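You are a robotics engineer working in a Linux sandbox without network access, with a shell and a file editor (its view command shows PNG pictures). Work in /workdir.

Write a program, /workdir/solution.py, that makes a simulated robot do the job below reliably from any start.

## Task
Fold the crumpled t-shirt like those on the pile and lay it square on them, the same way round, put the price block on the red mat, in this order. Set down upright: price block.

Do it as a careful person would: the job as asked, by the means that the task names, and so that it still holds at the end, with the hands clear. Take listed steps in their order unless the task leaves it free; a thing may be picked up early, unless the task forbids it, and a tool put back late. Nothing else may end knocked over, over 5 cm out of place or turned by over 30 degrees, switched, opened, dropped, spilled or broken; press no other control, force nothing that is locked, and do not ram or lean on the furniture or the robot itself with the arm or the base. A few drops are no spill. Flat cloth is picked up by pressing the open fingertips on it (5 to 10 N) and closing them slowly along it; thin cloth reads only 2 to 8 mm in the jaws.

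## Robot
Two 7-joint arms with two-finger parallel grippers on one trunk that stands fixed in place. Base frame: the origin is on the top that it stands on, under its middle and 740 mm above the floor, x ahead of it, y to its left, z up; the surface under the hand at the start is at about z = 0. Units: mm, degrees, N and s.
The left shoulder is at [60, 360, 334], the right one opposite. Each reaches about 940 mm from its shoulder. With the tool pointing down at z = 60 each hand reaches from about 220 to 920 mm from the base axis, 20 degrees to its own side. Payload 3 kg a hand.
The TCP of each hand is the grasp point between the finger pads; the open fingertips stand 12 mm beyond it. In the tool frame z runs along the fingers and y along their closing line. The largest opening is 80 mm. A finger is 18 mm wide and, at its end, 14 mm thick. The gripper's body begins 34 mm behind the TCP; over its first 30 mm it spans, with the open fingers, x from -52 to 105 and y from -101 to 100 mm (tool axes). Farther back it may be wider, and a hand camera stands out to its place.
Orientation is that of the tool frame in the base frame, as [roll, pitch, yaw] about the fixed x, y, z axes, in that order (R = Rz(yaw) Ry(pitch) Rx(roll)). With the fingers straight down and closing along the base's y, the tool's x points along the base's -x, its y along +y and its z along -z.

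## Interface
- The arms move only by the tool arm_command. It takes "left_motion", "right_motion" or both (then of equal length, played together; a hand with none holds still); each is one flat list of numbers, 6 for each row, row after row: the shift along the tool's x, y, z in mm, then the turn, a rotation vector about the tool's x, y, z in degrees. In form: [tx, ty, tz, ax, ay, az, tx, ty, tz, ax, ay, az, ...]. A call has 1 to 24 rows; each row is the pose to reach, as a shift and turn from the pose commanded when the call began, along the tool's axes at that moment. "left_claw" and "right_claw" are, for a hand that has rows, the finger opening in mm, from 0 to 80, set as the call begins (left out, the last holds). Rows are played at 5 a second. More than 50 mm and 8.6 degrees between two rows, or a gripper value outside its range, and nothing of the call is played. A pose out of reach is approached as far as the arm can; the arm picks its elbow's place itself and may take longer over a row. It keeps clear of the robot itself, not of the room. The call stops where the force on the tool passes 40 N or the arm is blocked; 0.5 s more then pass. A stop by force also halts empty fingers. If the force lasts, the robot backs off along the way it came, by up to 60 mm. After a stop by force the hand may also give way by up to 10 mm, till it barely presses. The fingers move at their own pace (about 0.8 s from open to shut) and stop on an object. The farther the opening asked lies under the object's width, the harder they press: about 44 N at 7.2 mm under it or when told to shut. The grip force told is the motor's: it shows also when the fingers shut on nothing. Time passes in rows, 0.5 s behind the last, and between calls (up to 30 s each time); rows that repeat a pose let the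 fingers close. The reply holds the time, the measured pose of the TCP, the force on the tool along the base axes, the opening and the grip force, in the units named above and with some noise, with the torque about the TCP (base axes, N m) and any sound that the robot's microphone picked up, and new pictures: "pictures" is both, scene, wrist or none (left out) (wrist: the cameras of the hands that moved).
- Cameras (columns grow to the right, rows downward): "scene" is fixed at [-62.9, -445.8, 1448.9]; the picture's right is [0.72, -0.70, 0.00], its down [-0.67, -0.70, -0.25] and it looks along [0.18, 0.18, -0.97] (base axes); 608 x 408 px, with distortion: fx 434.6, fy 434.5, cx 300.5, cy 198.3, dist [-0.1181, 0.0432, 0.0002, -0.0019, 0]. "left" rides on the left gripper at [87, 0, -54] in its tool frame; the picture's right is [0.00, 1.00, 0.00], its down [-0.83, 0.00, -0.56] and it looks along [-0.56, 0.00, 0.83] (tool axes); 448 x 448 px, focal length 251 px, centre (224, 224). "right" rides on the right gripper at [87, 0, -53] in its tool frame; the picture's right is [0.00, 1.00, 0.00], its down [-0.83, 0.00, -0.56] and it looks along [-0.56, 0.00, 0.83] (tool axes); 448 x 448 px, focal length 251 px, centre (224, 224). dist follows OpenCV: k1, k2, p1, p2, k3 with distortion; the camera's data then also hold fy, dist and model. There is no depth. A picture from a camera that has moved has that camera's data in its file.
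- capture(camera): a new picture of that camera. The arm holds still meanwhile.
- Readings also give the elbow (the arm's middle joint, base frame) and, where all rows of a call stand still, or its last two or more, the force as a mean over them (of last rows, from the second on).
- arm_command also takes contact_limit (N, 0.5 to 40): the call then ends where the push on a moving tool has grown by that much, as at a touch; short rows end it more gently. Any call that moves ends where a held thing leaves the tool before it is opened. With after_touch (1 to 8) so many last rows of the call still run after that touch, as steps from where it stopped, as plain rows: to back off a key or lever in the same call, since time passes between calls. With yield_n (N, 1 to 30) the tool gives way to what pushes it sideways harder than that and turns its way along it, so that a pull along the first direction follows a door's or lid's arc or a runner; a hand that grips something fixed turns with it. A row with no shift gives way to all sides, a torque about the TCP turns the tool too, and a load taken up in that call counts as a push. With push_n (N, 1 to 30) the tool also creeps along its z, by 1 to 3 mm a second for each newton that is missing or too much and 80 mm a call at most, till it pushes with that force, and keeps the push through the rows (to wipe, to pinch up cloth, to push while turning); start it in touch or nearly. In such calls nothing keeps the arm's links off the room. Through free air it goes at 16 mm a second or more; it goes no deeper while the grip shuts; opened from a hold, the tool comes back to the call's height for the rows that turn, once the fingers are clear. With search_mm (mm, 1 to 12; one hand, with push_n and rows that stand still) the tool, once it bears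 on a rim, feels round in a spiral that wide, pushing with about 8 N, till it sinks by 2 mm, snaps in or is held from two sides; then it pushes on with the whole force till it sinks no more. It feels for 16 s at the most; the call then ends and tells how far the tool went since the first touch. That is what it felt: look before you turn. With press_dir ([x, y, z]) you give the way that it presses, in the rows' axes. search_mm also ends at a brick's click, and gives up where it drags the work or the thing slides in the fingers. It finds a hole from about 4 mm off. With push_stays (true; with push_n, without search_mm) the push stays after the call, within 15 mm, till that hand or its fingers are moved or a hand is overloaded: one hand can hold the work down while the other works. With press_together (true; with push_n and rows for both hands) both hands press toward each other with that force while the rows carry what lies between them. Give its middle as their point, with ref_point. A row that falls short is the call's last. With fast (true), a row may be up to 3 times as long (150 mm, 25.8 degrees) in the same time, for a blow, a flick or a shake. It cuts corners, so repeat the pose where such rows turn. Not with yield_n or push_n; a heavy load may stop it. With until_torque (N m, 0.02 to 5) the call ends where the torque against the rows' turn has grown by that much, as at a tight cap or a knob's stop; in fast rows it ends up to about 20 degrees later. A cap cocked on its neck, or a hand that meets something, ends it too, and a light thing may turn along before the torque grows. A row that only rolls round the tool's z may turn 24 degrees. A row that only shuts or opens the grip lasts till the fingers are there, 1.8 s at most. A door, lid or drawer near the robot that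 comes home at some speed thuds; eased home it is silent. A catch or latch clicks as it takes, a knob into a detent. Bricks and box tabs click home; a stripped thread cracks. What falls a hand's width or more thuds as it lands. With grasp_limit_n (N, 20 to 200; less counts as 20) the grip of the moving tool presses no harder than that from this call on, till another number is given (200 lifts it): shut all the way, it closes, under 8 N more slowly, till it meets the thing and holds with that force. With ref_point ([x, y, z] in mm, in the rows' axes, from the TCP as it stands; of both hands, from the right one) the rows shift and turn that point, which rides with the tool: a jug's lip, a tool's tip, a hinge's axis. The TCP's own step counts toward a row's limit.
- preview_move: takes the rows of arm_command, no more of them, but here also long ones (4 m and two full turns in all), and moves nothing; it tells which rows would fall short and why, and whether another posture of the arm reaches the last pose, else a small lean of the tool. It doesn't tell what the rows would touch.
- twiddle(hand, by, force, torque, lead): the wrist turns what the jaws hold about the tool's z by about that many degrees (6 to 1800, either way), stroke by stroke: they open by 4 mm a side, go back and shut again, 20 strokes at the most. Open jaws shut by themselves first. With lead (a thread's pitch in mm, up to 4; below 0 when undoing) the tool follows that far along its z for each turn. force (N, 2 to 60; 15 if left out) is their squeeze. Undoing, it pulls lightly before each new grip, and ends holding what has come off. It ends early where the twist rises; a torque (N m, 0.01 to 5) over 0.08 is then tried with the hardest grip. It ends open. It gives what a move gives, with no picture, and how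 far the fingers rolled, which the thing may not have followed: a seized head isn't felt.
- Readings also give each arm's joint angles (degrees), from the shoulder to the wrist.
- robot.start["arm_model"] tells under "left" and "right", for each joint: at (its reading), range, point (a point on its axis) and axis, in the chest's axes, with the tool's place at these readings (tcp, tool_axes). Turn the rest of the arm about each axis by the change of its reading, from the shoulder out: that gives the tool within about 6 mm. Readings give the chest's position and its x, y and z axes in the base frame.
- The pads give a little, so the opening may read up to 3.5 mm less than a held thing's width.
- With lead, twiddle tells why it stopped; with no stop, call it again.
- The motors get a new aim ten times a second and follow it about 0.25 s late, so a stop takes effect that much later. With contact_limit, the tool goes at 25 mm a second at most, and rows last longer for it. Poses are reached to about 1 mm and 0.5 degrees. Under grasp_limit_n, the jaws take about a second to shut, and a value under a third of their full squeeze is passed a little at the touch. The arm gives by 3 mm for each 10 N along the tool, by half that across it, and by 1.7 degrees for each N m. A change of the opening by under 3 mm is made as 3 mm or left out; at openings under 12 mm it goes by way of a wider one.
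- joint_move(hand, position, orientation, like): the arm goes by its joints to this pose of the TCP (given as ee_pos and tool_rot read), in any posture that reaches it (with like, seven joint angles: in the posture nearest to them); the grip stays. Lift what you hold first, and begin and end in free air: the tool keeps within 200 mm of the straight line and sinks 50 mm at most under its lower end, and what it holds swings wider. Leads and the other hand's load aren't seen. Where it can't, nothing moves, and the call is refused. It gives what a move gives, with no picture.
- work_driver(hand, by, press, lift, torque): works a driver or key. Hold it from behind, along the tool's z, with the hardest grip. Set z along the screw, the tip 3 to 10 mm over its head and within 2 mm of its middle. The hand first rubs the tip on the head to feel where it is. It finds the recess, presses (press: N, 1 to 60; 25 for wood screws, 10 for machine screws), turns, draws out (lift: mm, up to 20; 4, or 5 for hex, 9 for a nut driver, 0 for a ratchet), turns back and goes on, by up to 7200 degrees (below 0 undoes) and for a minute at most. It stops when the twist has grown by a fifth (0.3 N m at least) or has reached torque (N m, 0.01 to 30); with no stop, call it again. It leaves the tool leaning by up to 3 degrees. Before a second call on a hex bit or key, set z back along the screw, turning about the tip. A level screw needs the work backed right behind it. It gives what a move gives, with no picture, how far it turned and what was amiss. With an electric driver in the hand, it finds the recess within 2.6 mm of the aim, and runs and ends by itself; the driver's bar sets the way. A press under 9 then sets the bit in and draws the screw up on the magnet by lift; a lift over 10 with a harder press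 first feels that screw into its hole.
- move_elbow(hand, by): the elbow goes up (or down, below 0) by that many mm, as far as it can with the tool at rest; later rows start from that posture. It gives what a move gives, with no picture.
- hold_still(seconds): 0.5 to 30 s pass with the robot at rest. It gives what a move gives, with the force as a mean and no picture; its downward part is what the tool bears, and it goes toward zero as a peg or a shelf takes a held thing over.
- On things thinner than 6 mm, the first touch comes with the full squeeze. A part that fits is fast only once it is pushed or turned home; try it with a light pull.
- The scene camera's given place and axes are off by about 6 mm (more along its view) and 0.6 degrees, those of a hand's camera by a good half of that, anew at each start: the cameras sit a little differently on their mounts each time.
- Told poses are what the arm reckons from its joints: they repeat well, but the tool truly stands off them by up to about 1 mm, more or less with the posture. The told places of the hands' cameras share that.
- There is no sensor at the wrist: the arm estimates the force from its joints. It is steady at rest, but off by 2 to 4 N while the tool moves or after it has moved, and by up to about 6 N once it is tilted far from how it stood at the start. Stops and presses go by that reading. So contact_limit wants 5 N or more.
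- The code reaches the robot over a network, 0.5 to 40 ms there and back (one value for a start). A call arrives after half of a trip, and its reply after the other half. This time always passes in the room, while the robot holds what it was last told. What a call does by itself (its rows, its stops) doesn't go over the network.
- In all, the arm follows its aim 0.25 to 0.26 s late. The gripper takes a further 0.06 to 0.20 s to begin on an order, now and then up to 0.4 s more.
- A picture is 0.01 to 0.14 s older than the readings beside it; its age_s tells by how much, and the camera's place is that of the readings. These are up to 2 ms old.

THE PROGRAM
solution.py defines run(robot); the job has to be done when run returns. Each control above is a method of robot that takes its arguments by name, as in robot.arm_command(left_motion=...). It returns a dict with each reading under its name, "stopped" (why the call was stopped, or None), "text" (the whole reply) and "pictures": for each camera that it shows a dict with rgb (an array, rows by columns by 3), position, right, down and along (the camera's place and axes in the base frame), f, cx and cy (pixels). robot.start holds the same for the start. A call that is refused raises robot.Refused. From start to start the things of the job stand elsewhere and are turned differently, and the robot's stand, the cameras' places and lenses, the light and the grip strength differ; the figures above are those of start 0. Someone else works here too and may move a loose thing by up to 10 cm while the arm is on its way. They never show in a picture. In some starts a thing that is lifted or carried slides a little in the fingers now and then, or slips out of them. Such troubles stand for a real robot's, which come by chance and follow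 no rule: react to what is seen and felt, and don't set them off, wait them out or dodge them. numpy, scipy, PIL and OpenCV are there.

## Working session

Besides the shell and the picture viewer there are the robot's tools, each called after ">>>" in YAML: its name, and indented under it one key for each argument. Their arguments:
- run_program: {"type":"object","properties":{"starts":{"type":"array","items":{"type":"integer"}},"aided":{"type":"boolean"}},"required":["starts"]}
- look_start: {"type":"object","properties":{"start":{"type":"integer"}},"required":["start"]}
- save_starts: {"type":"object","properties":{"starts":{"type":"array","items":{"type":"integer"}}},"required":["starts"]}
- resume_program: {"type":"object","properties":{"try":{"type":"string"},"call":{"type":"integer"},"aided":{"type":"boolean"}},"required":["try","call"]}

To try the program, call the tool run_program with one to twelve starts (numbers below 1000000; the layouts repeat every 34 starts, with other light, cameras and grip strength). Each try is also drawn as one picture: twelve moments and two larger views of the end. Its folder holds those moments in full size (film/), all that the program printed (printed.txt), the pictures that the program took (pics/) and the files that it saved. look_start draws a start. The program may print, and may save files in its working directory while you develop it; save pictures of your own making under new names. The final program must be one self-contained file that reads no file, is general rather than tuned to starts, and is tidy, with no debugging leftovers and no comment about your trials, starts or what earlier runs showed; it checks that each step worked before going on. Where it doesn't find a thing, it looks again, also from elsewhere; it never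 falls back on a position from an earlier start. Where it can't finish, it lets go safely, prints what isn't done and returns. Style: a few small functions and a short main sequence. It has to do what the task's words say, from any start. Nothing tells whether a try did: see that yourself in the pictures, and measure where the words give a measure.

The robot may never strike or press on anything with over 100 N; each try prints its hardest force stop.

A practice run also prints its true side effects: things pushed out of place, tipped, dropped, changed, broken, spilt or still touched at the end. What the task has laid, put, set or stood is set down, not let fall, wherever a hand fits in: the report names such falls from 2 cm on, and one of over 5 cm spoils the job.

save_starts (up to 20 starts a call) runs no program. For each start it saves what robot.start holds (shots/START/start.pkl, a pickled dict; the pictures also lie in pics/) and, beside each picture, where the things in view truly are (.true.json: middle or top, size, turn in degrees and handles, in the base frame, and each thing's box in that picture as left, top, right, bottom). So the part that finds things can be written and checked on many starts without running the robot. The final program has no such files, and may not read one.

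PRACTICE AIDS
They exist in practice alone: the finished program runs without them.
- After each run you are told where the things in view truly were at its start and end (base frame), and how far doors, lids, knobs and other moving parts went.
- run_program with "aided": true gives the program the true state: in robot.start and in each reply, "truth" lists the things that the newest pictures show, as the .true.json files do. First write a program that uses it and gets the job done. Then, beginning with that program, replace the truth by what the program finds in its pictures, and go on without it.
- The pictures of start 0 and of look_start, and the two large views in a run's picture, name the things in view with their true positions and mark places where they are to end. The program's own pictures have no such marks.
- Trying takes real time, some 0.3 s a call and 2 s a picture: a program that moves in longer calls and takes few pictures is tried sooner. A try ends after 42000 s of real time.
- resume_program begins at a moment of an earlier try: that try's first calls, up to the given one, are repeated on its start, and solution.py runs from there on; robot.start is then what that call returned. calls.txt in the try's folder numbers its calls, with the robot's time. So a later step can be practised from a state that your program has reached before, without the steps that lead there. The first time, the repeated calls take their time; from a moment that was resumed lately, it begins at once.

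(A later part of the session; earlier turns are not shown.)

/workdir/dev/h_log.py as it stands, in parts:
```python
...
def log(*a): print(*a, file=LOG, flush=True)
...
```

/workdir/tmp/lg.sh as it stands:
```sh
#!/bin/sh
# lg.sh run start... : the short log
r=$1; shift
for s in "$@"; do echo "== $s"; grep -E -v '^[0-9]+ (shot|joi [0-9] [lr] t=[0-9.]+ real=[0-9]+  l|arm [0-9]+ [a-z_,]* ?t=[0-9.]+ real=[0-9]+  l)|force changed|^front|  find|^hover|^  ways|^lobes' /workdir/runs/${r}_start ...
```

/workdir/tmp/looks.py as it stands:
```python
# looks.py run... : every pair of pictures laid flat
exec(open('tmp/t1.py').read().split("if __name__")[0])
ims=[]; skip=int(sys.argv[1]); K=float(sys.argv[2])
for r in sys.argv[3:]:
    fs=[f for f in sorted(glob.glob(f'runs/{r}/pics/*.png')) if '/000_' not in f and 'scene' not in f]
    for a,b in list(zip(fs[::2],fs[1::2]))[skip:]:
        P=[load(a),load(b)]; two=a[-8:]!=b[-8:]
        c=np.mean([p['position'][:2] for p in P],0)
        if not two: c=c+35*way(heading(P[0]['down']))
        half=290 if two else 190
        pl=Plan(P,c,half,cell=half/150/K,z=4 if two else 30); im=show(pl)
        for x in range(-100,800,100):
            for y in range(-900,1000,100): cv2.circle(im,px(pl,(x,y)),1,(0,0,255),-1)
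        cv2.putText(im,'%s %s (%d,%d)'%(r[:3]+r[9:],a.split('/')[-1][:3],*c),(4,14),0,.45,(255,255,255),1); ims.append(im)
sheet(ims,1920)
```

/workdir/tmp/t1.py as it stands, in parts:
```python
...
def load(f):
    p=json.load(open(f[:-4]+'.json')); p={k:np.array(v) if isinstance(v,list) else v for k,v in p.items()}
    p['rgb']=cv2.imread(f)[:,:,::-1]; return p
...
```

>>> run_program:
  starts: [3,18,1,4,2,32,33,5,24,7]
  aided: true

```text
start 3: the program ran to its end; ended at 262 s after 147 calls; force stops 0; side effects: none; picture: runs/031_start3/film.png
truly, at the start (base frame, mm): yellow t-shirt middle [166.0, -113.0, 28.0], its own corners (two of the hem, then the upper outer ends) [[109.0, -80.0, 2.0], [114.0, -171.0, 2.0], [137.0, -206.0, 1.0], [145.0, -22.0, 1.0]], the middle of its top edge [256.0, -159.0, 2.0], 20% lying open; price block middle [132.0, -719.0, 17.0], turned -151.0 degrees; red mat top [25.0, -575.0, 3.0], turned -90.0 degrees
truly, at the end (base frame, mm): yellow t-shirt middle [300.0, -510.0, 55.0], its own corners (two of the hem, then the upper outer ends) [[387.0, -514.0, 56.0], [366.0, -574.0, 49.0], [323.0, -505.0, 54.0], [275.0, -418.0, 57.0]], the middle of its top edge [407.0, -538.0, 44.0], 27% lying open; price block middle [24.0, -589.0, 20.0], turned -90.0 degrees; red mat top [25.0, -575.0, 3.0], turned -90.0 degrees
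Done.

start 18: the program ran to its end; ended at 277 s after 147 calls; force stops 0; side effects: none; picture: runs/031_start18/film.png
truly, at the start (base frame, mm): yellow t-shirt middle [228.0, -106.0, 28.0], its own corners (two of the hem, then the upper outer ends) [[177.0, -65.0, 2.0], [169.0, -156.0, 2.0], [185.0, -193.0, 1.0], [220.0, -13.0, 1.0]], the middle of its top edge [311.0, -165.0, 2.0], 21% lying open; price block middle [-10.0, -831.0, 17.0], turned -147.0 degrees; red mat top [25.0, -575.0, 3.0], turned -90.0 degrees; folded yellow t-shirt middle [199.0, -587.0, 31.0], turned -122.0 degrees; folded yellow t-shirt middle [207.0, -584.0, 10.0], turned -124.0 degrees
truly, at the end (base frame, mm): yellow t-shirt middle [185.0, -579.0, 55.0], its own corners (two of the hem, then the upper outer ends) [[276.0, -578.0, 51.0], [226.0, -642.0, 50.0], [192.0, -598.0, 54.0], [216.0, -480.0, 51.0]], the middle of its top edge [290.0, -629.0, 43.0], 28% lying open; price block middle [24.0, -574.0, 20.0], turned -135.0 degrees; red mat top [25.0, -575.0, 3.0], turned -90.0 degrees
Done.

start 1: the program ran to its end; ended at 271 s after 147 calls; force stops 0; side effects: none; picture: runs/031_start1/film.png
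truly, at the start (base frame, mm): yellow t-shirt middle [180.0, -62.0, 28.0], its own corners (two of the hem, then the upper outer ends) [[119.0, -39.0, 2.0], [141.0, -129.0, 2.0], [169.0, -158.0, 1.0], [143.0, 23.0, 1.0]], the middle of its top edge [278.0, -90.0, 2.0], 20% lying open; price block middle [25.0, -738.0, 17.0], turned -172.0 degrees; red mat top [25.0, -575.0, 3.0], turned -90.0 degrees
truly, at the end (base frame, mm): yellow t-shirt middle [310.0, -506.0, 54.0], its own corners (two of the hem, then the upper outer ends) [[382.0, -439.0, 50.0], [386.0, -516.0, 54.0], [351.0, -590.0, 51.0], [300.0, -433.0, 51.0]], the middle of its top edge [415.0, -472.0, 32.0], 29% lying open; price block middle [23.0, -586.0, 20.0], turned -90.0 degrees; red mat top [25.0, -575.0, 3.0], turned -90.0 degrees
Done.

start 4: the program ran to its end; ended at 134 s after 81 calls; force stops 2, the hardest at 102 N; side effects: none; picture: runs/031_start4/film.png
truly, at the start (base frame, mm): yellow t-shirt middle [188.0, -71.0, 28.0], its own corners (two of the hem, then the upper outer ends) [[123.0, -59.0, 2.0], [161.0, -143.0, 2.0], [194.0, -167.0, 1.0], [136.0, 7.0, 1.0]], the middle of its top edge [289.0, -81.0, 2.0], 20% lying open; price block middle [10.0, -755.0, 17.0], turned 105.0 degrees; red mat top [25.0, -575.0, 3.0], turned -90.0 degrees; folded yellow t-shirt middle [250.0, -614.0, 31.0], turned -68.0 degrees; folded yellow t-shirt middle [258.0, -606.0, 10.0], turned -71.0 degrees
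truly, at the end (base frame, mm): yellow t-shirt middle [436.0, -234.0, 25.0], its own corners (two of the hem, then the upper outer ends) [[444.0, -103.0, 2.0], [415.0, -336.0, 2.0], [437.0, -240.0, 65.0], [541.0, -139.0, 1.0]], the middle of its top edge [445.0, -334.0, 32.0], 22% lying open; price block middle [10.0, -755.0, 17.0], turned 105.0 degrees; red mat top [25.0, -575.0, 3.0], turned -90.0 degrees
Stopped, because the step "open out" does not come out right. Not done: fold the shirt; lay it square on the pile; put the price block on the red mat.

start 2: the program ran to its end; ended at 272 s after 145 calls; force stops 2, the hardest at 50 N; side effects: none; picture: runs/031_start2/film.png
truly, at the start (base frame, mm): yellow t-shirt middle [143.0, 95.0, 28.0], its own corners (two of the hem, then the upper outer ends) [[208.0, 103.0, 2.0], [148.0, 172.0, 2.0], [109.0, 186.0, 1.0], [215.0, 36.0, 1.0]], the middle of its top edge [43.0, 75.0, 2.0], 21% lying open; price block middle [382.0, 768.0, 17.0], turned 27.0 degrees; red mat top [375.0, 575.0, 3.0], turned 90.0 degrees; folded yellow t-shirt middle [61.0, 572.0, 31.0], turned 77.0 degrees; folded yellow t-shirt middle [51.0, 573.0, 10.0], turned 74.0 degrees
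truly, at the end (base frame, mm): yellow t-shirt middle [170.0, 602.0, 41.0], its own corners (two of the hem, then the upper outer ends) [[181.0, 532.0, 43.0], [44.0, 636.0, 43.0], [103.0, 645.0, 70.0], [203.0, 549.0, 30.0]], the middle of its top edge [167.0, 546.0, 29.0], 21% lying open; price block middle [382.0, 768.0, 17.0], turned 27.0 degrees; red mat top [375.0, 575.0, 3.0], turned 90.0 degrees
Stopped, because the shirt does not lie square on the pile. Not done: lay it square on the pile; put the price block on the red mat.

start 32: the program ran to its end; ended at 260 s after 137 calls; force stops 1, the hardest at 55 N; side effects: none; picture: runs/031_start32/film.png
truly, at the start (base frame, mm): yellow t-shirt middle [263.0, 155.0, 28.0], its own corners (two of the hem, then the upper outer ends) [[328.0, 156.0, 2.0], [276.0, 231.0, 2.0], [239.0, 249.0, 1.0], [328.0, 89.0, 1.0]], the middle of its top edge [161.0, 146.0, 2.0], 20% lying open; price block middle [401.0, 729.0, 17.0], turned 59.0 degrees; red mat top [375.0, 575.0, 3.0], turned 90.0 degrees; folded yellow t-shirt middle [186.0, 603.0, 31.0], turned 112.0 degrees
truly, at the end (base frame, mm): yellow t-shirt middle [203.0, 619.0, 53.0], its own corners (two of the hem, then the upper outer ends) [[177.0, 516.0, 53.0], [105.0, 672.0, 50.0], [189.0, 589.0, 46.0], [240.0, 532.0, 29.0]], the middle of its top edge [99.0, 571.0, 43.0], 30% lying open; price block middle [401.0, 729.0, 17.0], turned 59.0 degrees; red mat top [375.0, 575.0, 3.0], turned 90.0 degrees
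Stopped, because the shirt does not lie square on the pile. Not done: lay it square on the pile; put the price block on the red mat.

start 33: the program ran to its end; ended at 119 s after 82 calls; force stops 0; side effects: none; picture: runs/031_start33/film.png
truly, at the start (base frame, mm): yellow t-shirt middle [303.0, 66.0, 28.0], its own corners (two of the hem, then the upper outer ends) [[358.0, 30.0, 2.0], [357.0, 122.0, 2.0], [336.0, 157.0, 1.0], [320.0, -26.0, 1.0]], the middle of its top edge [214.0, 116.0, 2.0], 20% lying open; price block middle [331.0, 747.0, 17.0], turned 28.0 degrees; red mat top [425.0, 525.0, 3.0], turned 90.0 degrees; folded yellow t-shirt middle [204.0, 548.0, 31.0], turned 111.0 degrees; folded yellow t-shirt middle [196.0, 540.0, 10.0], turned 109.0 degrees
truly, at the end (base frame, mm): yellow t-shirt middle [355.0, -11.0, 12.0], its own corners (two of the hem, then the upper outer ends) [[208.0, -178.0, 2.0], [210.0, 130.0, 3.0], [370.0, 218.0, 1.0], [380.0, -232.0, 6.0]], the middle of its top edge [355.0, 7.0, 6.0], 54% lying open
Stopped, because the step "lay flat" does not come out right. Not done: fold the shirt; lay it square on the pile; put the price block on the red mat.

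start 5: the program ran to its end; ended at 121 s after 83 calls; force stops 1, the hardest at 65 N; side effects: none; picture: runs/031_start5/film.png
truly, at the start (base frame, mm): yellow t-shirt middle [196.0, 23.0, 28.0], its own corners (two of the hem, then the upper outer ends) [[261.0, 25.0, 2.0], [208.0, 99.0, 2.0], [171.0, 116.0, 1.0], [262.0, -42.0, 1.0]], the middle of its top edge [94.0, 13.0, 2.0], 20% lying open; price block middle [390.0, 743.0, 17.0], turned -70.0 degrees; red mat top [375.0, 575.0, 3.0], turned 90.0 degrees; folded yellow t-shirt middle [158.0, 601.0, 31.0], turned 113.0 degrees; folded yellow t-shirt middle [150.0, 594.0, 10.0], turned 110.0 degrees
truly, at the end (base frame, mm): yellow t-shirt middle [351.0, -17.0, 11.0], its own corners (two of the hem, then the upper outer ends) [[201.0, -183.0, 2.0], [200.0, 127.0, 4.0], [372.0, 216.0, 1.0], [365.0, -241.0, 7.0]], the middle of its top edge [329.0, -2.0, 6.0], 56% lying open
Stopped, because the step "lay flat" does not come out right. Not done: fold the shirt; lay it square on the pile; put the price block on the red mat.

start 24: the program ran to its end; ended at 129 s after 77 calls; force stops 1, the hardest at 49 N; side effects: shop shirt is still touched; picture: runs/031_start24/film.png
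truly, at the start (base frame, mm): yellow t-shirt middle [170.0, 127.0, 28.0], its own corners (two of the hem, then the upper outer ends) [[235.0, 119.0, 2.0], [195.0, 201.0, 2.0], [160.0, 223.0, 1.0], [226.0, 52.0, 1.0]], the middle of its top edge [69.0, 133.0, 2.0], 21% lying open; price block middle [386.0, 724.0, 17.0], turned 60.0 degrees; red mat top [375.0, 575.0, 3.0], turned 90.0 degrees; folded yellow t-shirt middle [148.0, 555.0, 31.0], turned 88.0 degrees; folded yellow t-shirt middle [138.0, 554.0, 10.0], turned 86.0 degrees
truly, at the end (base frame, mm): yellow t-shirt middle [185.0, -283.0, 33.0], its own corners (two of the hem, then the upper outer ends) [[207.0, -376.0, 5.0], [207.0, -207.0, 2.0], [102.0, -239.0, 1.0], [170.0, -305.0, 74.0]], the middle of its top edge [162.0, -312.0, 33.0], 18% lying open; price block middle [386.0, 724.0, 17.0], turned 60.0 degrees; red mat top [375.0, 575.0, 3.0], turned 90.0 degrees
Stopped, because the step "open out" does not come out right. Not done: fold the shirt; lay it square on the pile; put the price block on the red mat.

start 7: the program ran to its end; ended at 342 s after 188 calls; force stops 1, the hardest at 53 N; side effects: none; picture: runs/031_start7/film.png
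truly, at the start (base frame, mm): yellow t-shirt middle [161.0, 88.0, 28.0], its own corners (two of the hem, then the upper outer ends) [[226.0, 78.0, 2.0], [187.0, 161.0, 2.0], [154.0, 184.0, 1.0], [215.0, 12.0, 1.0]], the middle of its top edge [60.0, 97.0, 2.0], 20% lying open; price block middle [374.0, 684.0, 17.0], turned -89.0 degrees; red mat top [375.0, 575.0, 3.0], turned 90.0 degrees; folded yellow t-shirt middle [145.0, 568.0, 31.0], turned 72.0 degrees; folded yellow t-shirt middle [136.0, 566.0, 10.0], turned 70.0 degrees
truly, at the end (base frame, mm): yellow t-shirt middle [285.0, 7.0, 8.0], its own corners (two of the hem, then the upper outer ends) [[89.0, -100.0, 11.0], [68.0, 23.0, 16.0], [402.0, -9.0, 15.0], [370.0, -20.0, 27.0]], the middle of its top edge [479.0, 15.0, -1.0], 51% lying open
Stopped, because the step "fold half" does not come out right. Not done: fold the shirt; lay it square on the pile; put the price block on the red mat.
```

```bash
cd /workdir; tmp/lg.sh 031 3 18 1 4 | grep -v -E '^ grip|^strip|^site|^block'
```

```text
== 3
folded [ 314. -512.] -18.4 225x183 top 34
hem [450. 27.] 184.0 322 0.973
flat [590. -1.] 178.5 325 0.986 436.0
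folded [ 314. -513.] -18.4 226x185 top 33
folded [504. 2.] 1.4 219x184 top 26
tow -90 (0, [], 92, 30) -2
folded [ 311. -515.] -12.8 215x195 top 68
on mat [-14. 0.]
== 18
folded [ 197. -585.] -31.4 225x185 top 33
hem [446. 28.] 183.5 321 0.964
flat [596. -2.] 179.0 327 0.989 439.0
folded [ 197. -585.] -31.2 223x183 top 36
folded [536. 10.] 0.0 228x192 top 24
tow -90 (0, [], 34, 39) 2
folded [ 194. -581.] -25.5 225x202 top 64
on mat [-0. 2.]
== 1
folded [ 287. -502.] 33.7 228x189 top 30
hem [451. 20.] 182.5 318 0.969
flat [588. -1.] 178.5 320 0.98 435.0
folded [ 287. -501.] 33.7 227x188 top 30
folded [513. -4.] 0.0 228x198 top 24
tow -90 (-50, [], 24, 66) -61
folded [ 304. -505.] 26.1 251x219 top 62
on mat [-12. 1.]
== 4
1 joi 0 l t=2.5 stopped (left hand): force passed its limit at 102 N (the readings are from l(638 200 392) F-3 o80.1 j4,0,104,-5 r(192 -758 286) F-2 o80.1 j-18,-4,146,-2
folded [ 246. -614.] 21.8 225x186 top 34
37 arm 3 t=66.5 STOP row 1 (right hand): force passed its limit at 50 N (the readings are f l(346 107 16) F1 o3.7 j20,0,156,-2 r(352 -103 15) F1 o2.7 j21,0,154,0
40 arm 6 contact_limit t=72.7 STOP row 4 (left hand): the held thing left the tool; the commanded pose is l(470 268 330) F0 o0.0 j-22,-13,141,-5 r(470 -267 329) F-2 o2.7 j-22,-16,142,-7
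FAILED open_out the cloth is not in the jaws
hem [ 530. -245.] 171.5 235 0.92
NOT DONE open_out
FAILED open_out the cuffs do not both show
hem [ 530. -245.] 171.5 235 0.919
NOT DONE open_out
FAILED open_out the cuffs do not both show
hem [ 531. -244.] 172.5 234 0.919
NOT DONE open_out
FAILED open_out the cuffs do not both show
hem [ 532. -244.] 172.5 234 0.918
NOT DONE open_out
```

```bash
cd /workdir; W=215 tmp/lg.sh 031 2 32 33 5 24 7 | grep -v -E '^site|^block' | uniq | awk '/^== /{n=0} n++<30'; head -3 runs/031_start4/log.txt | cut -c1-400; grep -E "ways" runs/031_start33/log.txt | head -4
```

```text
== 2
folded [ 59. 571.] 167.6 225x184 top 36
36 arm 3 t=68.1 STOP row 1 (left hand): force passed its limit at 48 N (the readings are fr l(275 118 13) F-1 o9.7 j18,-4,164,-10 r(289 -106 16) F3 o6.1 j18,0,162,-3
hem [210. -41.] 3.5 325 0.976
FAILED lay_flat the arms cannot reach there
flat [202. -80.] 14.0 377 0.809 260.0
NOT DONE lay_flat
55 arm 4 t=98.4 STOP row 4 (left hand): force passed its limit at 50 N (the readings are fr l(230 106 16) F5 o2.9 j15,-4,162,-23 r(252 -184 17) F6 o2.5 j15,5,160,-43
flat [52. 2.] 0.5 329 0.991 441.0
 grip 284 169 85
 grip 73.20563368721409 138 85
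 grip 308 -146 -41
 grip 65.8367746409014 -111 -41
NOT DONE fold_side
 grip 65.8367746409014 -73 -41
strip [57. 20.] -2.0 186 0.942 431.0 419 38 85
strip [57. 20.] -2.0 186 0.942 431.0 416 38 -65
folded [ 60. 570.] 166.8 224x184 top 36
folded [258. 31.] -180.0 224x214 top 24
tow -90 (90, [array([270., 360.])], -20, 355) 9
folded [105. 589.] 169.8 315x237 top 40
== 32
folded [187. 604.] -159.0 225x187 top 33
26 joint_move REFUSED right [ 330. -640. 480.] [ -40. -37. -0. 135. -0. 72. -130.] it found no way there; nothing moved
37 arm 3 t=66.3 STOP row 1 (left hand): force passed its limit at 55 N (the readings are fr l(308 107 14) F3 o32.6 j19,1,160,0 r(289 -104 16) F1 o10.6 j18,0,162,-1
hem [201. -13.] 0.5 318 0.98
flat [51. 0.] 1.5 323 0.984 446.0
 grip 344 212 86
 grip 74.37221996630791 137 86
 grip 326 -156 -48
 grip 67.46139711807007 -106 -48
NOT DONE fold_side
 grip 67.46139711807007 -76 -48
strip [50. 4.] 1.0 198 0.95 446.0 428 38 67
strip [50. 4.] 1.0 198 0.95 446.0 421 38 -85
folded [187. 604.] -158.9 224x186 top 34
folded [268. 19.] -180.0 226x218 top 24
tow -90 (10, [array([350., 360.])], 18, 54) -2
folded [186. 617.] -154.4 232x224 top 60
== 33
folded [206. 547.] -158.7 224x185 top 36
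hem [204. -18.] 2.0 316 0.986
46 preview left hand would fall short: row 11, 12 (row 11: the arm would meet the other arm; short by 20.0 mm and 9.0 degrees; another posture of the arm reaches the last pose)
FAILED lay_flat the arms cannot reach there
flat [194. -66.] 10.5 395 0.772 264.0
NOT DONE lay_flat
55 preview left hand would fall short: row 11, 12 (row 11: the arm would meet the other arm; short by 19.0 mm and 9.0 degrees; another posture of the arm reaches the last pose)
FAILED lay_flat the arms cannot reach there
flat [193. -66.] 10.5 394 0.771 264.0
NOT DONE lay_flat
64 preview left hand would fall short: row 11, 12 (row 11: the arm would meet the other arm; short by 20.0 mm and 9.0 degrees; another posture of the arm reaches the last pose)
FAILED lay_flat the arms cannot reach there
flat [193. -67.] 10.5 393 0.771 264.0
NOT DONE lay_flat
73 preview left hand would fall short: row 11, 12, 13 (row 11: the arm would meet the other arm; short by 24.0 mm and 7.0 degrees; another posture of the arm reaches the last pose)
FAILED lay_flat the arms cannot reach there
flat [194. -66.] 10.5 394 0.771 264.0
NOT DONE lay_flat
== 5
folded [158. 599.] -157.4 226x186 top 34
34 arm 3 t=53.9 STOP row 1 (left hand): force passed its limit at 65 N (the readings are fr l(315 103 13) F7 o36.7 j19,0,158,4 r(287 -104 15) F2 o20.1 j18,0,162,-1
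hem [190. -24.] 0.5 316 0.985
47 preview left hand would fall short: row 11, 12 (row 11: the arm would meet the other arm; short by 26.0 mm and 10.0 degrees; another posture of the arm reaches the last pose)
FAILED lay_flat the arms cannot reach there
flat [187. -64.] 6.0 382 0.834 260.0
NOT DONE lay_flat
56 preview left hand would fall short: row 11, 12 (row 11: the arm would meet the other arm; short by 20.0 mm and 9.0 degrees; another posture of the arm reaches the last pose)
FAILED lay_flat the arms cannot reach there
flat [187. -62.] 5.5 383 0.836 258.0
NOT DONE lay_flat
65 preview left hand would fall short: row 11, 12 (row 11: the arm would meet the other arm; short by 19.0 mm and 9.0 degrees; another posture of the arm reaches the last pose)
FAILED lay_flat the arms cannot reach there
flat [187. -62.] 5.5 383 0.836 258.0
NOT DONE lay_flat
74 preview left hand would fall short: row 11, 12 (row 11: the arm would meet the other arm; short by 20.0 mm and 9.0 degrees; another posture of the arm reaches the last pose)
FAILED lay_flat the arms cannot reach there
flat [187. -64.] 6.0 382 0.834 260.0
NOT DONE lay_flat
== 24
folded [150. 555.] 178.0 224x183 top 36
36 arm 3 t=67.6 STOP row 1 (left hand): force passed its limit at 49 N (the readings are fr l(313 105 12) F12 o52.1 j19,1,159,0 r(279 -106 16) F3 o29.1 j17,1,163,0
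FAILED open_out the cloth is not in the jaws
hem [ 120. -309.] 26.5 179 0.861
NOT DONE open_out
FAILED open_out the cuffs do not both show
hem [ 120. -309.] 26.5 178 0.857
NOT DONE open_out
FAILED open_out the cuffs do not both show
hem [ 119. -308.] 26.5 176 0.862
NOT DONE open_out
FAILED open_out the cuffs do not both show
hem [ 114. -301.] 21.5 171 0.858
NOT DONE open_out
== 7
folded [146. 566.] 162.3 225x184 top 34
hem [218. -36.] 4.0 321 0.987
51 arm 4 t=97.2 STOP row 3 (right hand): force passed its limit at 53 N (the readings are f l(236 110 16) F0 o2.9 j15,-6,162,-22 r(253 -178 19) F1 o2.1 j14,4,161,-43
flat [56. 0.] 1.5 326 0.988 445.0
 grip 368 190 85
 grip 68.6359219749736 139 85
 grip 290 -159 -50
 grip 57.59360438746414 -101 -50
NOT DONE fold_side
 grip 57.59360438746414 -65 -50
strip [55. -8.] 4.0 187 0.965 445.0 428 38 69
strip [55. -8.] 4.0 187 0.965 445.0 426 40 -72
103 joint_move REFUSED right [470. -51. 121.] [ 36. 16. 0. 133. 0. 34. -58.] it found no way there; nothing moved
104 joint_move REFUSED right [470. -51. 121.] [ 36. 16. 0. 133. 0. 34. -58.] it found no way there; nothing moved
107 joint_move REFUSED left [464. 90. 121.] [ 33. 12. -0. 139. -0. 32. -53.] it found no way there; nothing moved
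110 joint_move REFUSED right [470. -51. 121.] [ 36. 16. 0. 133. 0. 34. -58.] it found no way there; nothing moved
113 joint_move REFUSED left [464. 90. 121.] [ 33. 12. -0. 139. -0. 32. -53.] it found no way there; nothing moved
116 joint_move REFUSED right [470. -51. 121.] [ 36. 16. 0. 133. 0. 34. -58.] it found no way there; nothing moved
FAILED fold_half the arms cannot reach there
NOT DONE fold_half
strip [55. -9.] 4.5 186 0.966 445.0 429 38 66
strip [55. -9.] 4.5 186 0.966 445.0 424 39 -75
124 joint_move REFUSED right [470. -51. 121.] [ 36. 16. 0. 133. 0. 34. -58.] it found no way there; nothing moved
125 joint_move REFUSED right [470. -51. 121.] [ 36. 16. 0. 133. 0. 34. -58.] it found no way there; nothing moved
128 joint_move REFUSED left [464. 90. 121.] [ 33. 12. -0. 139. -0. 32. -53.] it found no way there; nothing moved
131 joint_move REFUSED right [470. -51. 121.] [ 36. 16. 0. 133. 0. 34. -58.] it found no way there; nothing moved
134 joint_move REFUSED left [464. 90. 121.] [ 33. 12. -0. 139. -0. 32. -53.] it found no way there; nothing moved
137 joint_move REFUSED right [470. -51. 121.] [ 36. 16. 0. 133. 0. 34. -58.] it found no way there; nothing moved
FAILED fold_half the arms cannot reach there
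1 joi 0 l t=2.5 real=3 stopped (left hand): force passed its limit at 102 N (the readings are from l(638 200 392) F-3 o80.1 j4,0,104,-5 r(192 -758 286) F-2 o80.1 j-18,-4,146,-2
2 joi 0 l t=6.0 real=9  l(330 640 480) F-1 o80.1 j-37,0,135,-11 r(192 -758 286) F-1 o80.1 j-18,-4,146,-2
3 joi 0 r t=8.1 real=12  l(330 640 479) F-1 o80.1 j-37,0,135,-11 r(329 -640 480) F-2 o80.1 j-37,0,135,-11
  ways [(('l', (-90,)), 8, 0), (('r', (90,)), 10, 0), (('l', (90,)), 53, 20)]
  ways [(('l', (-90, 90)), 45, 3), (('l', (90, 90)), 76, 16), (('l', (-90, -90)), 129, 59)]
  ways [(('l', (-90, 90)), 98, 20), (('l', (-90, -90)), 152, 79), (('l', (90, 90)), 157, 79)]
  ways [(('l', (-90, 90)), 99, 20), (('l', (-90, -90)), 152, 79), (('l', (90, 90)), 157, 79)]
```

```bash
cd /workdir && python3 - <<'E'
import pickle,glob
import numpy as np
for s in range(34):
    try: d=pickle.load(open(f'shots/{s}/start.pkl','rb'))
    except Exception as e: continue
    print(s,[ (np.round(d[h+'_ee_pos']).astype(int).tolist(),round(d[h+'_tool_rot'][2])) for h in ('left','right')],end=' | ' if s%2==0 else '\n')
E
```

```text
0 [([557, -60, 356], -180), ([70, -780, 300], -180)] | 1 [([544, -36, 347], -180), ([69, -780, 335], -180)]
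2 [([69, 780, 270], -180), ([553, 90, 335], -180)] | 3 [([553, -90, 340], -180), ([69, -779, 323], -180)]
4 [([570, -98, 295], -180), ([193, -758, 286], 180)] | 5 [([192, 758, 326], 180), ([630, 29, 279], 180)]
6 [([534, -3, 356], -180), ([68, -779, 240], 180)] | 7 [([364, 497, 266], 180), ([556, 65, 312], 180)]
8 [([549, -36, 359], -180), ([193, -758, 319], 180)] | 9 [([610, 141, 347], -180), ([526, -300, 302], -180)]
10 [([594, 252, 312], -180), ([493, -196, 344], -180)] | 11 [([554, -76, 289], -180), ([69, -780, 348], -180)]
12 [([611, 230, 312], -180), ([619, -188, 285], -180)] | 13 [([511, -100, 331], 180), ([69, -780, 332], -180)]
14 [([553, -88, 336], -180), ([69, -780, 276], -180)] | 15 [([562, -112, 315], 180), ([193, -758, 266], -180)]
16 [([547, -58, 294], -180), ([69, -780, 278], -180)] | 17 [([69, 780, 261], -180), ([485, 22, 332], 180)]
18 [([542, -8, 337], 180), ([193, -759, 368], -180)] | 19 [([519, -32, 289], -180), ([69, -780, 277], 180)]
20 [([69, 780, 291], 180), ([556, 62, 331], 180)] | 21 [([325, 421, 342], 180), ([554, 85, 296], 180)]
22 [([485, -3, 260], 180), ([68, -780, 346], 180)] | 23 [([569, 287, 323], 180), ([573, -160, 295], 180)]
24 [([356, 550, 258], 180), ([636, 72, 281], 180)] | 25 [([595, 297, 284], -180), ([602, -182, 318], -180)]
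26 [([485, -21, 261], -180), ([69, -780, 368], -180)] | 27 [([70, 780, 367], 180), ([485, 22, 276], -180)]
28 [([369, 530, 341], 180), ([575, 79, 345], 180)] | 29 [([556, -14, 302], 180), ([69, -780, 281], -180)]
30 [([580, -27, 311], 180), ([69, -779, 279], -180)] | 31 [([374, 558, 329], 180), ([557, 58, 300], -180)]
32 [([458, 491, 355], -180), ([477, 92, 358], 180)] | 33 [([69, 780, 367], -180), ([558, 40, 360], -180)]
```

```bash
cd /workdir && python3 tmp/looks.py 4 1.05 031_start32 031_start2 && cp tmp/v.jpg tmp/v1.jpg; cat > tmp/pin.py <<'E'
import re,glob,sys
for r in sys.argv[1:]:
  for f in sorted(glob.glob(f'runs/{r}_start*/log.txt')):
    L=[l for l in open(f) if re.match(r'\d+ arm',l)]; out=[]
    for a,b in zip(L,L[1:]):
        if 'push_n' in a:
            P=re.findall(r'[lr]\((-?\d+) (-?\d+) (-?\d+)\) F(-?\d+)',a); Q=re.findall(r' o([\d.]+)',b)
            st=re.search(r'row \d \((\w)\w+ hand\): (?:the )?force.* at (\d+) N',b)
            out.append('/'.join(f'{p[2]}:{p[3]}' for p in P if int(p[2])<60)+('!'+st.group(1)+st.group(2) if st else ''))
    print(f.split('/')[1],*out)
E
python3 tmp/pin.py 031
```

```text
031_start1 16:5/16:4 15:11/15:5 16:6/16:4 15:8/16:4 15:8/16:4 19:6
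031_start18 15:6/14:4 15:5/14:6 17:6/15:7 14:7/16:5 15:7/16:2 18:8
031_start2 13:6/16:3!l48 15:15/17:20!l50 17:7 16:7 17:4 15:4/15:8 20:5
031_start24 14:3/16:7!l49
031_start3 15:7/15:5 15:8/15:10 16:9/15:6 14:8/17:8 16:8/16:7 19:8
031_start32 13:6/16:4!l55 16:6/17:4 15:4 16:4 18:7 15:6/16:3 20:10
031_start33 12:3/16:6
031_start4 15:5/13:8!r50
031_start5 14:1/15:3!l65
031_start7 14:2/16:6 16:2/17:5!r53 15:6/16:9 16:4 19:6
```

View /workdir/tmp/v1.jpg

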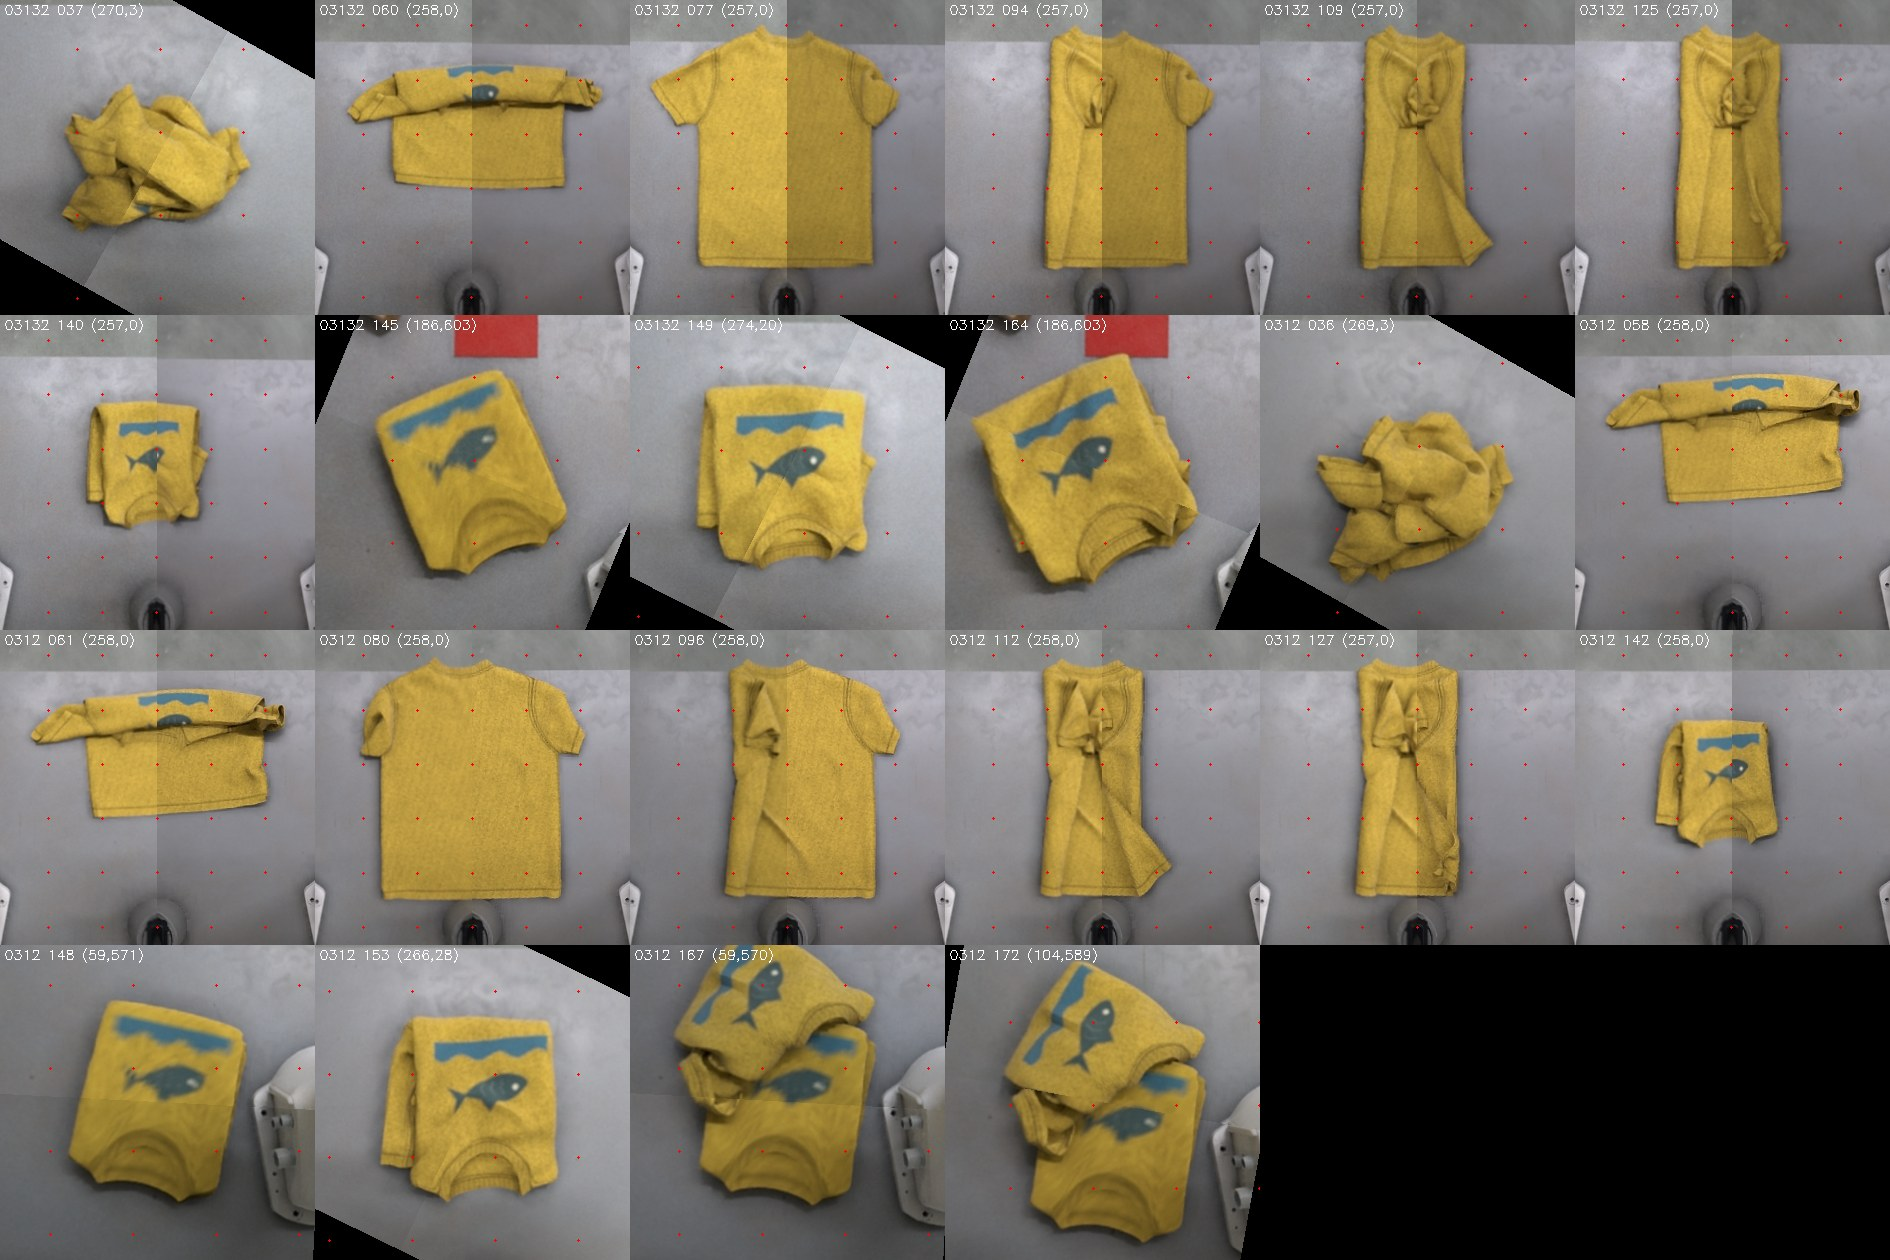

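```bash
cd /workdir && python3 tmp/looks.py 6 0.9 031_start3 031_start18 031_start1
```

```text
(no output)
```

View /workdir/tmp/v.jpg

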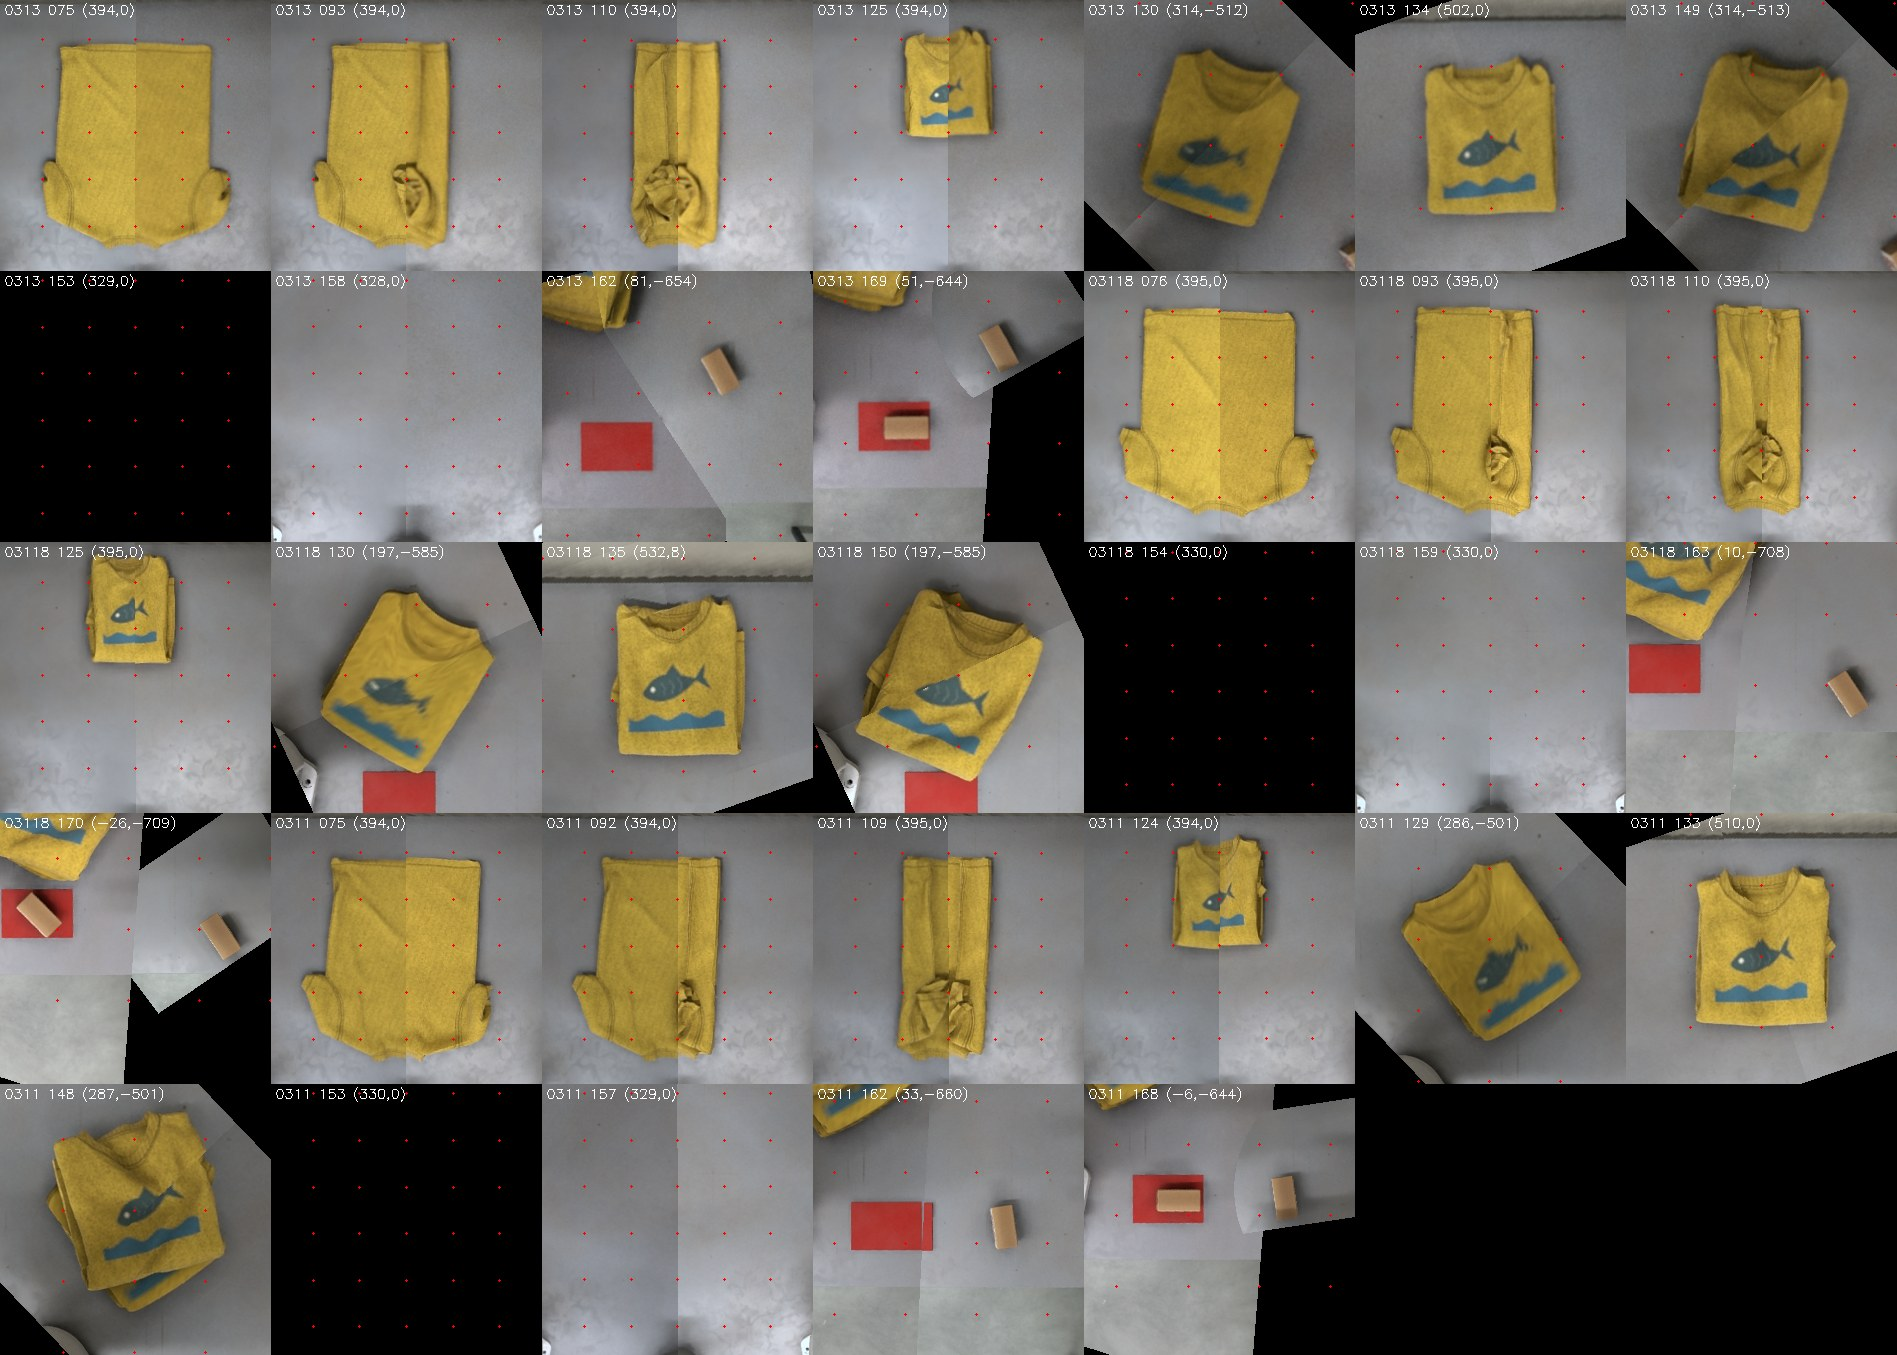

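```bash
cd /workdir && grep -v shot runs/031_start2/log.txt | sed 's/ real=[0-9]*//' | awk '/^flat \[52/{p=1} p' | head -16 | cut -c1-170; grep -v shot runs/031_start1/log.txt | sed 's/ real=[0-9]*//' | awk '/^flat/{p=1} p' | head -13 | cut -c1-170;  grep -v shot runs/031_start1/log.txt | sed 's/ real=[0-9]*//' | awk '/^tow/{print last; print} {last=$0}'| cut -c1-170
```

```text
flat [52.  2.] 0.5 329 0.991 441.0
  grip 284 169 85
  grip 73.20563368721409 138 85
  ways [(('l', (90, -90)), 87, 27), (('l', (90, 90)), 97, 46), (('l', (-90, 90)), 101, 48)]
  ways [(('r', (90,)), 12, 0), (('r', (-90,)), 12, 0), (('l', (-90,)), 14, 2)]
65 joi 0 l t=121.7  l(330 640 480) F1 o79.9 j-37,0,135,-11 r(258 -150 400) F-1 o79.9 j-46,2,147,-3
66 joi 0 r t=124.9  l(330 640 480) F0 o79.9 j-37,0,135,-11 r(334 191 120) F0 o79.9 j28,0,112,0
68 arm 5  t=126.4  l(330 640 480) F0 o79.9 j-37,0,135,-11 r(334 192 21) F1 o36.4 j40,0,110,0
69 arm 5 push_n t=127.9  l(330 640 480) F0 o79.9 j-37,0,135,-11 r(334 192 17) F7 o36.4 j40,0,109,0
70 arm 4  t=129.2  l(330 640 480) F0 o79.9 j-37,0,135,-11 r(334 175 18) F7 o3.6 j39,0,113,0
71 arm 12  t=132.2  l(330 640 480) F0 o79.9 j-37,0,135,-11 r(335 15 23) F0 o3.6 j25,0,141,1
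72 arm 5  t=134.1  l(330 640 480) F0 o79.9 j-37,0,135,-11 r(335 15 49) F0 o31.7 j20,0,142,1
73 arm 5  t=136.2  l(330 640 480) F0 o79.9 j-37,0,135,-11 r(334 14 128) F0 o79.9 j7,0,144,0
74 joi 0 l t=139.5  l(258 150 400) F0 o79.9 j-46,1,148,-3 r(334 14 128) F0 o79.9 j7,0,144,0
75 joi 0 r t=142.4  l(258 150 400) F0 o79.9 j-46,1,148,-3 r(258 -150 400) F-1 o79.9 j-46,1,147,-4
  grip 308 -146 -41
flat [588.  -1.] 178.5 320 0.98 435.0
  grip 338 163 87
  grip 42 135 87
  ways [(('l', (90, 90)), 22, 0), (('l', (90, -90)), 22, 0), (('l', (-90, 90)), 22, 0)]
  ways [(('l', (90, 90)), 22, 0), (('l', (90, -90)), 22, 0), (('l', (-90, 90)), 22, 0)]
60 joi 0 r t=108.9  l(395 150 400) F1 o79.9 j-26,1,134,-6 r(330 -640 480) F2 o79.5 j-37,0,135,-11
61 joi 0 l t=111.0  l(246 -173 120) F0 o79.9 j21,-1,124,0 r(330 -640 480) F2 o79.5 j-37,0,135,-11
62 joi 0 r t=113.5  l(245 -172 121) F2 o79.9 j21,0,124,0 r(542 -153 121) F2 o79.5 j16,0,132,0
64 arm 5  t=115.0  l(247 -173 21) F1 o36.0 j34,-1,121,0 r(542 -152 21) F3 o36.0 j30,1,130,-1
65 arm 5 push_n t=116.5  l(246 -174 16) F6 o36.0 j35,0,121,0 r(543 -153 16) F4 o36.0 j31,1,129,-2
66 arm 4  t=117.8  l(246 -157 16) F6 o3.0 j33,0,124,0 r(543 -135 16) F3 o2.6 j32,1,128,-2
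67 arm 11  t=120.6  l(249 -13 25) F2 o3.0 j21,-1,150,1 r(546 -50 29) F3 o2.6 j34,3,119,-3
68 arm 5  t=126.9  l(249 -13 50) F1 o30.0 j16,-1,151,0 r(545 -50 54) F1 o29.4 j31,2,120,-2
folded [513.  -4.] 0.0 228x198 top 24
tow -90 (-50, [], 24, 66) -61
```

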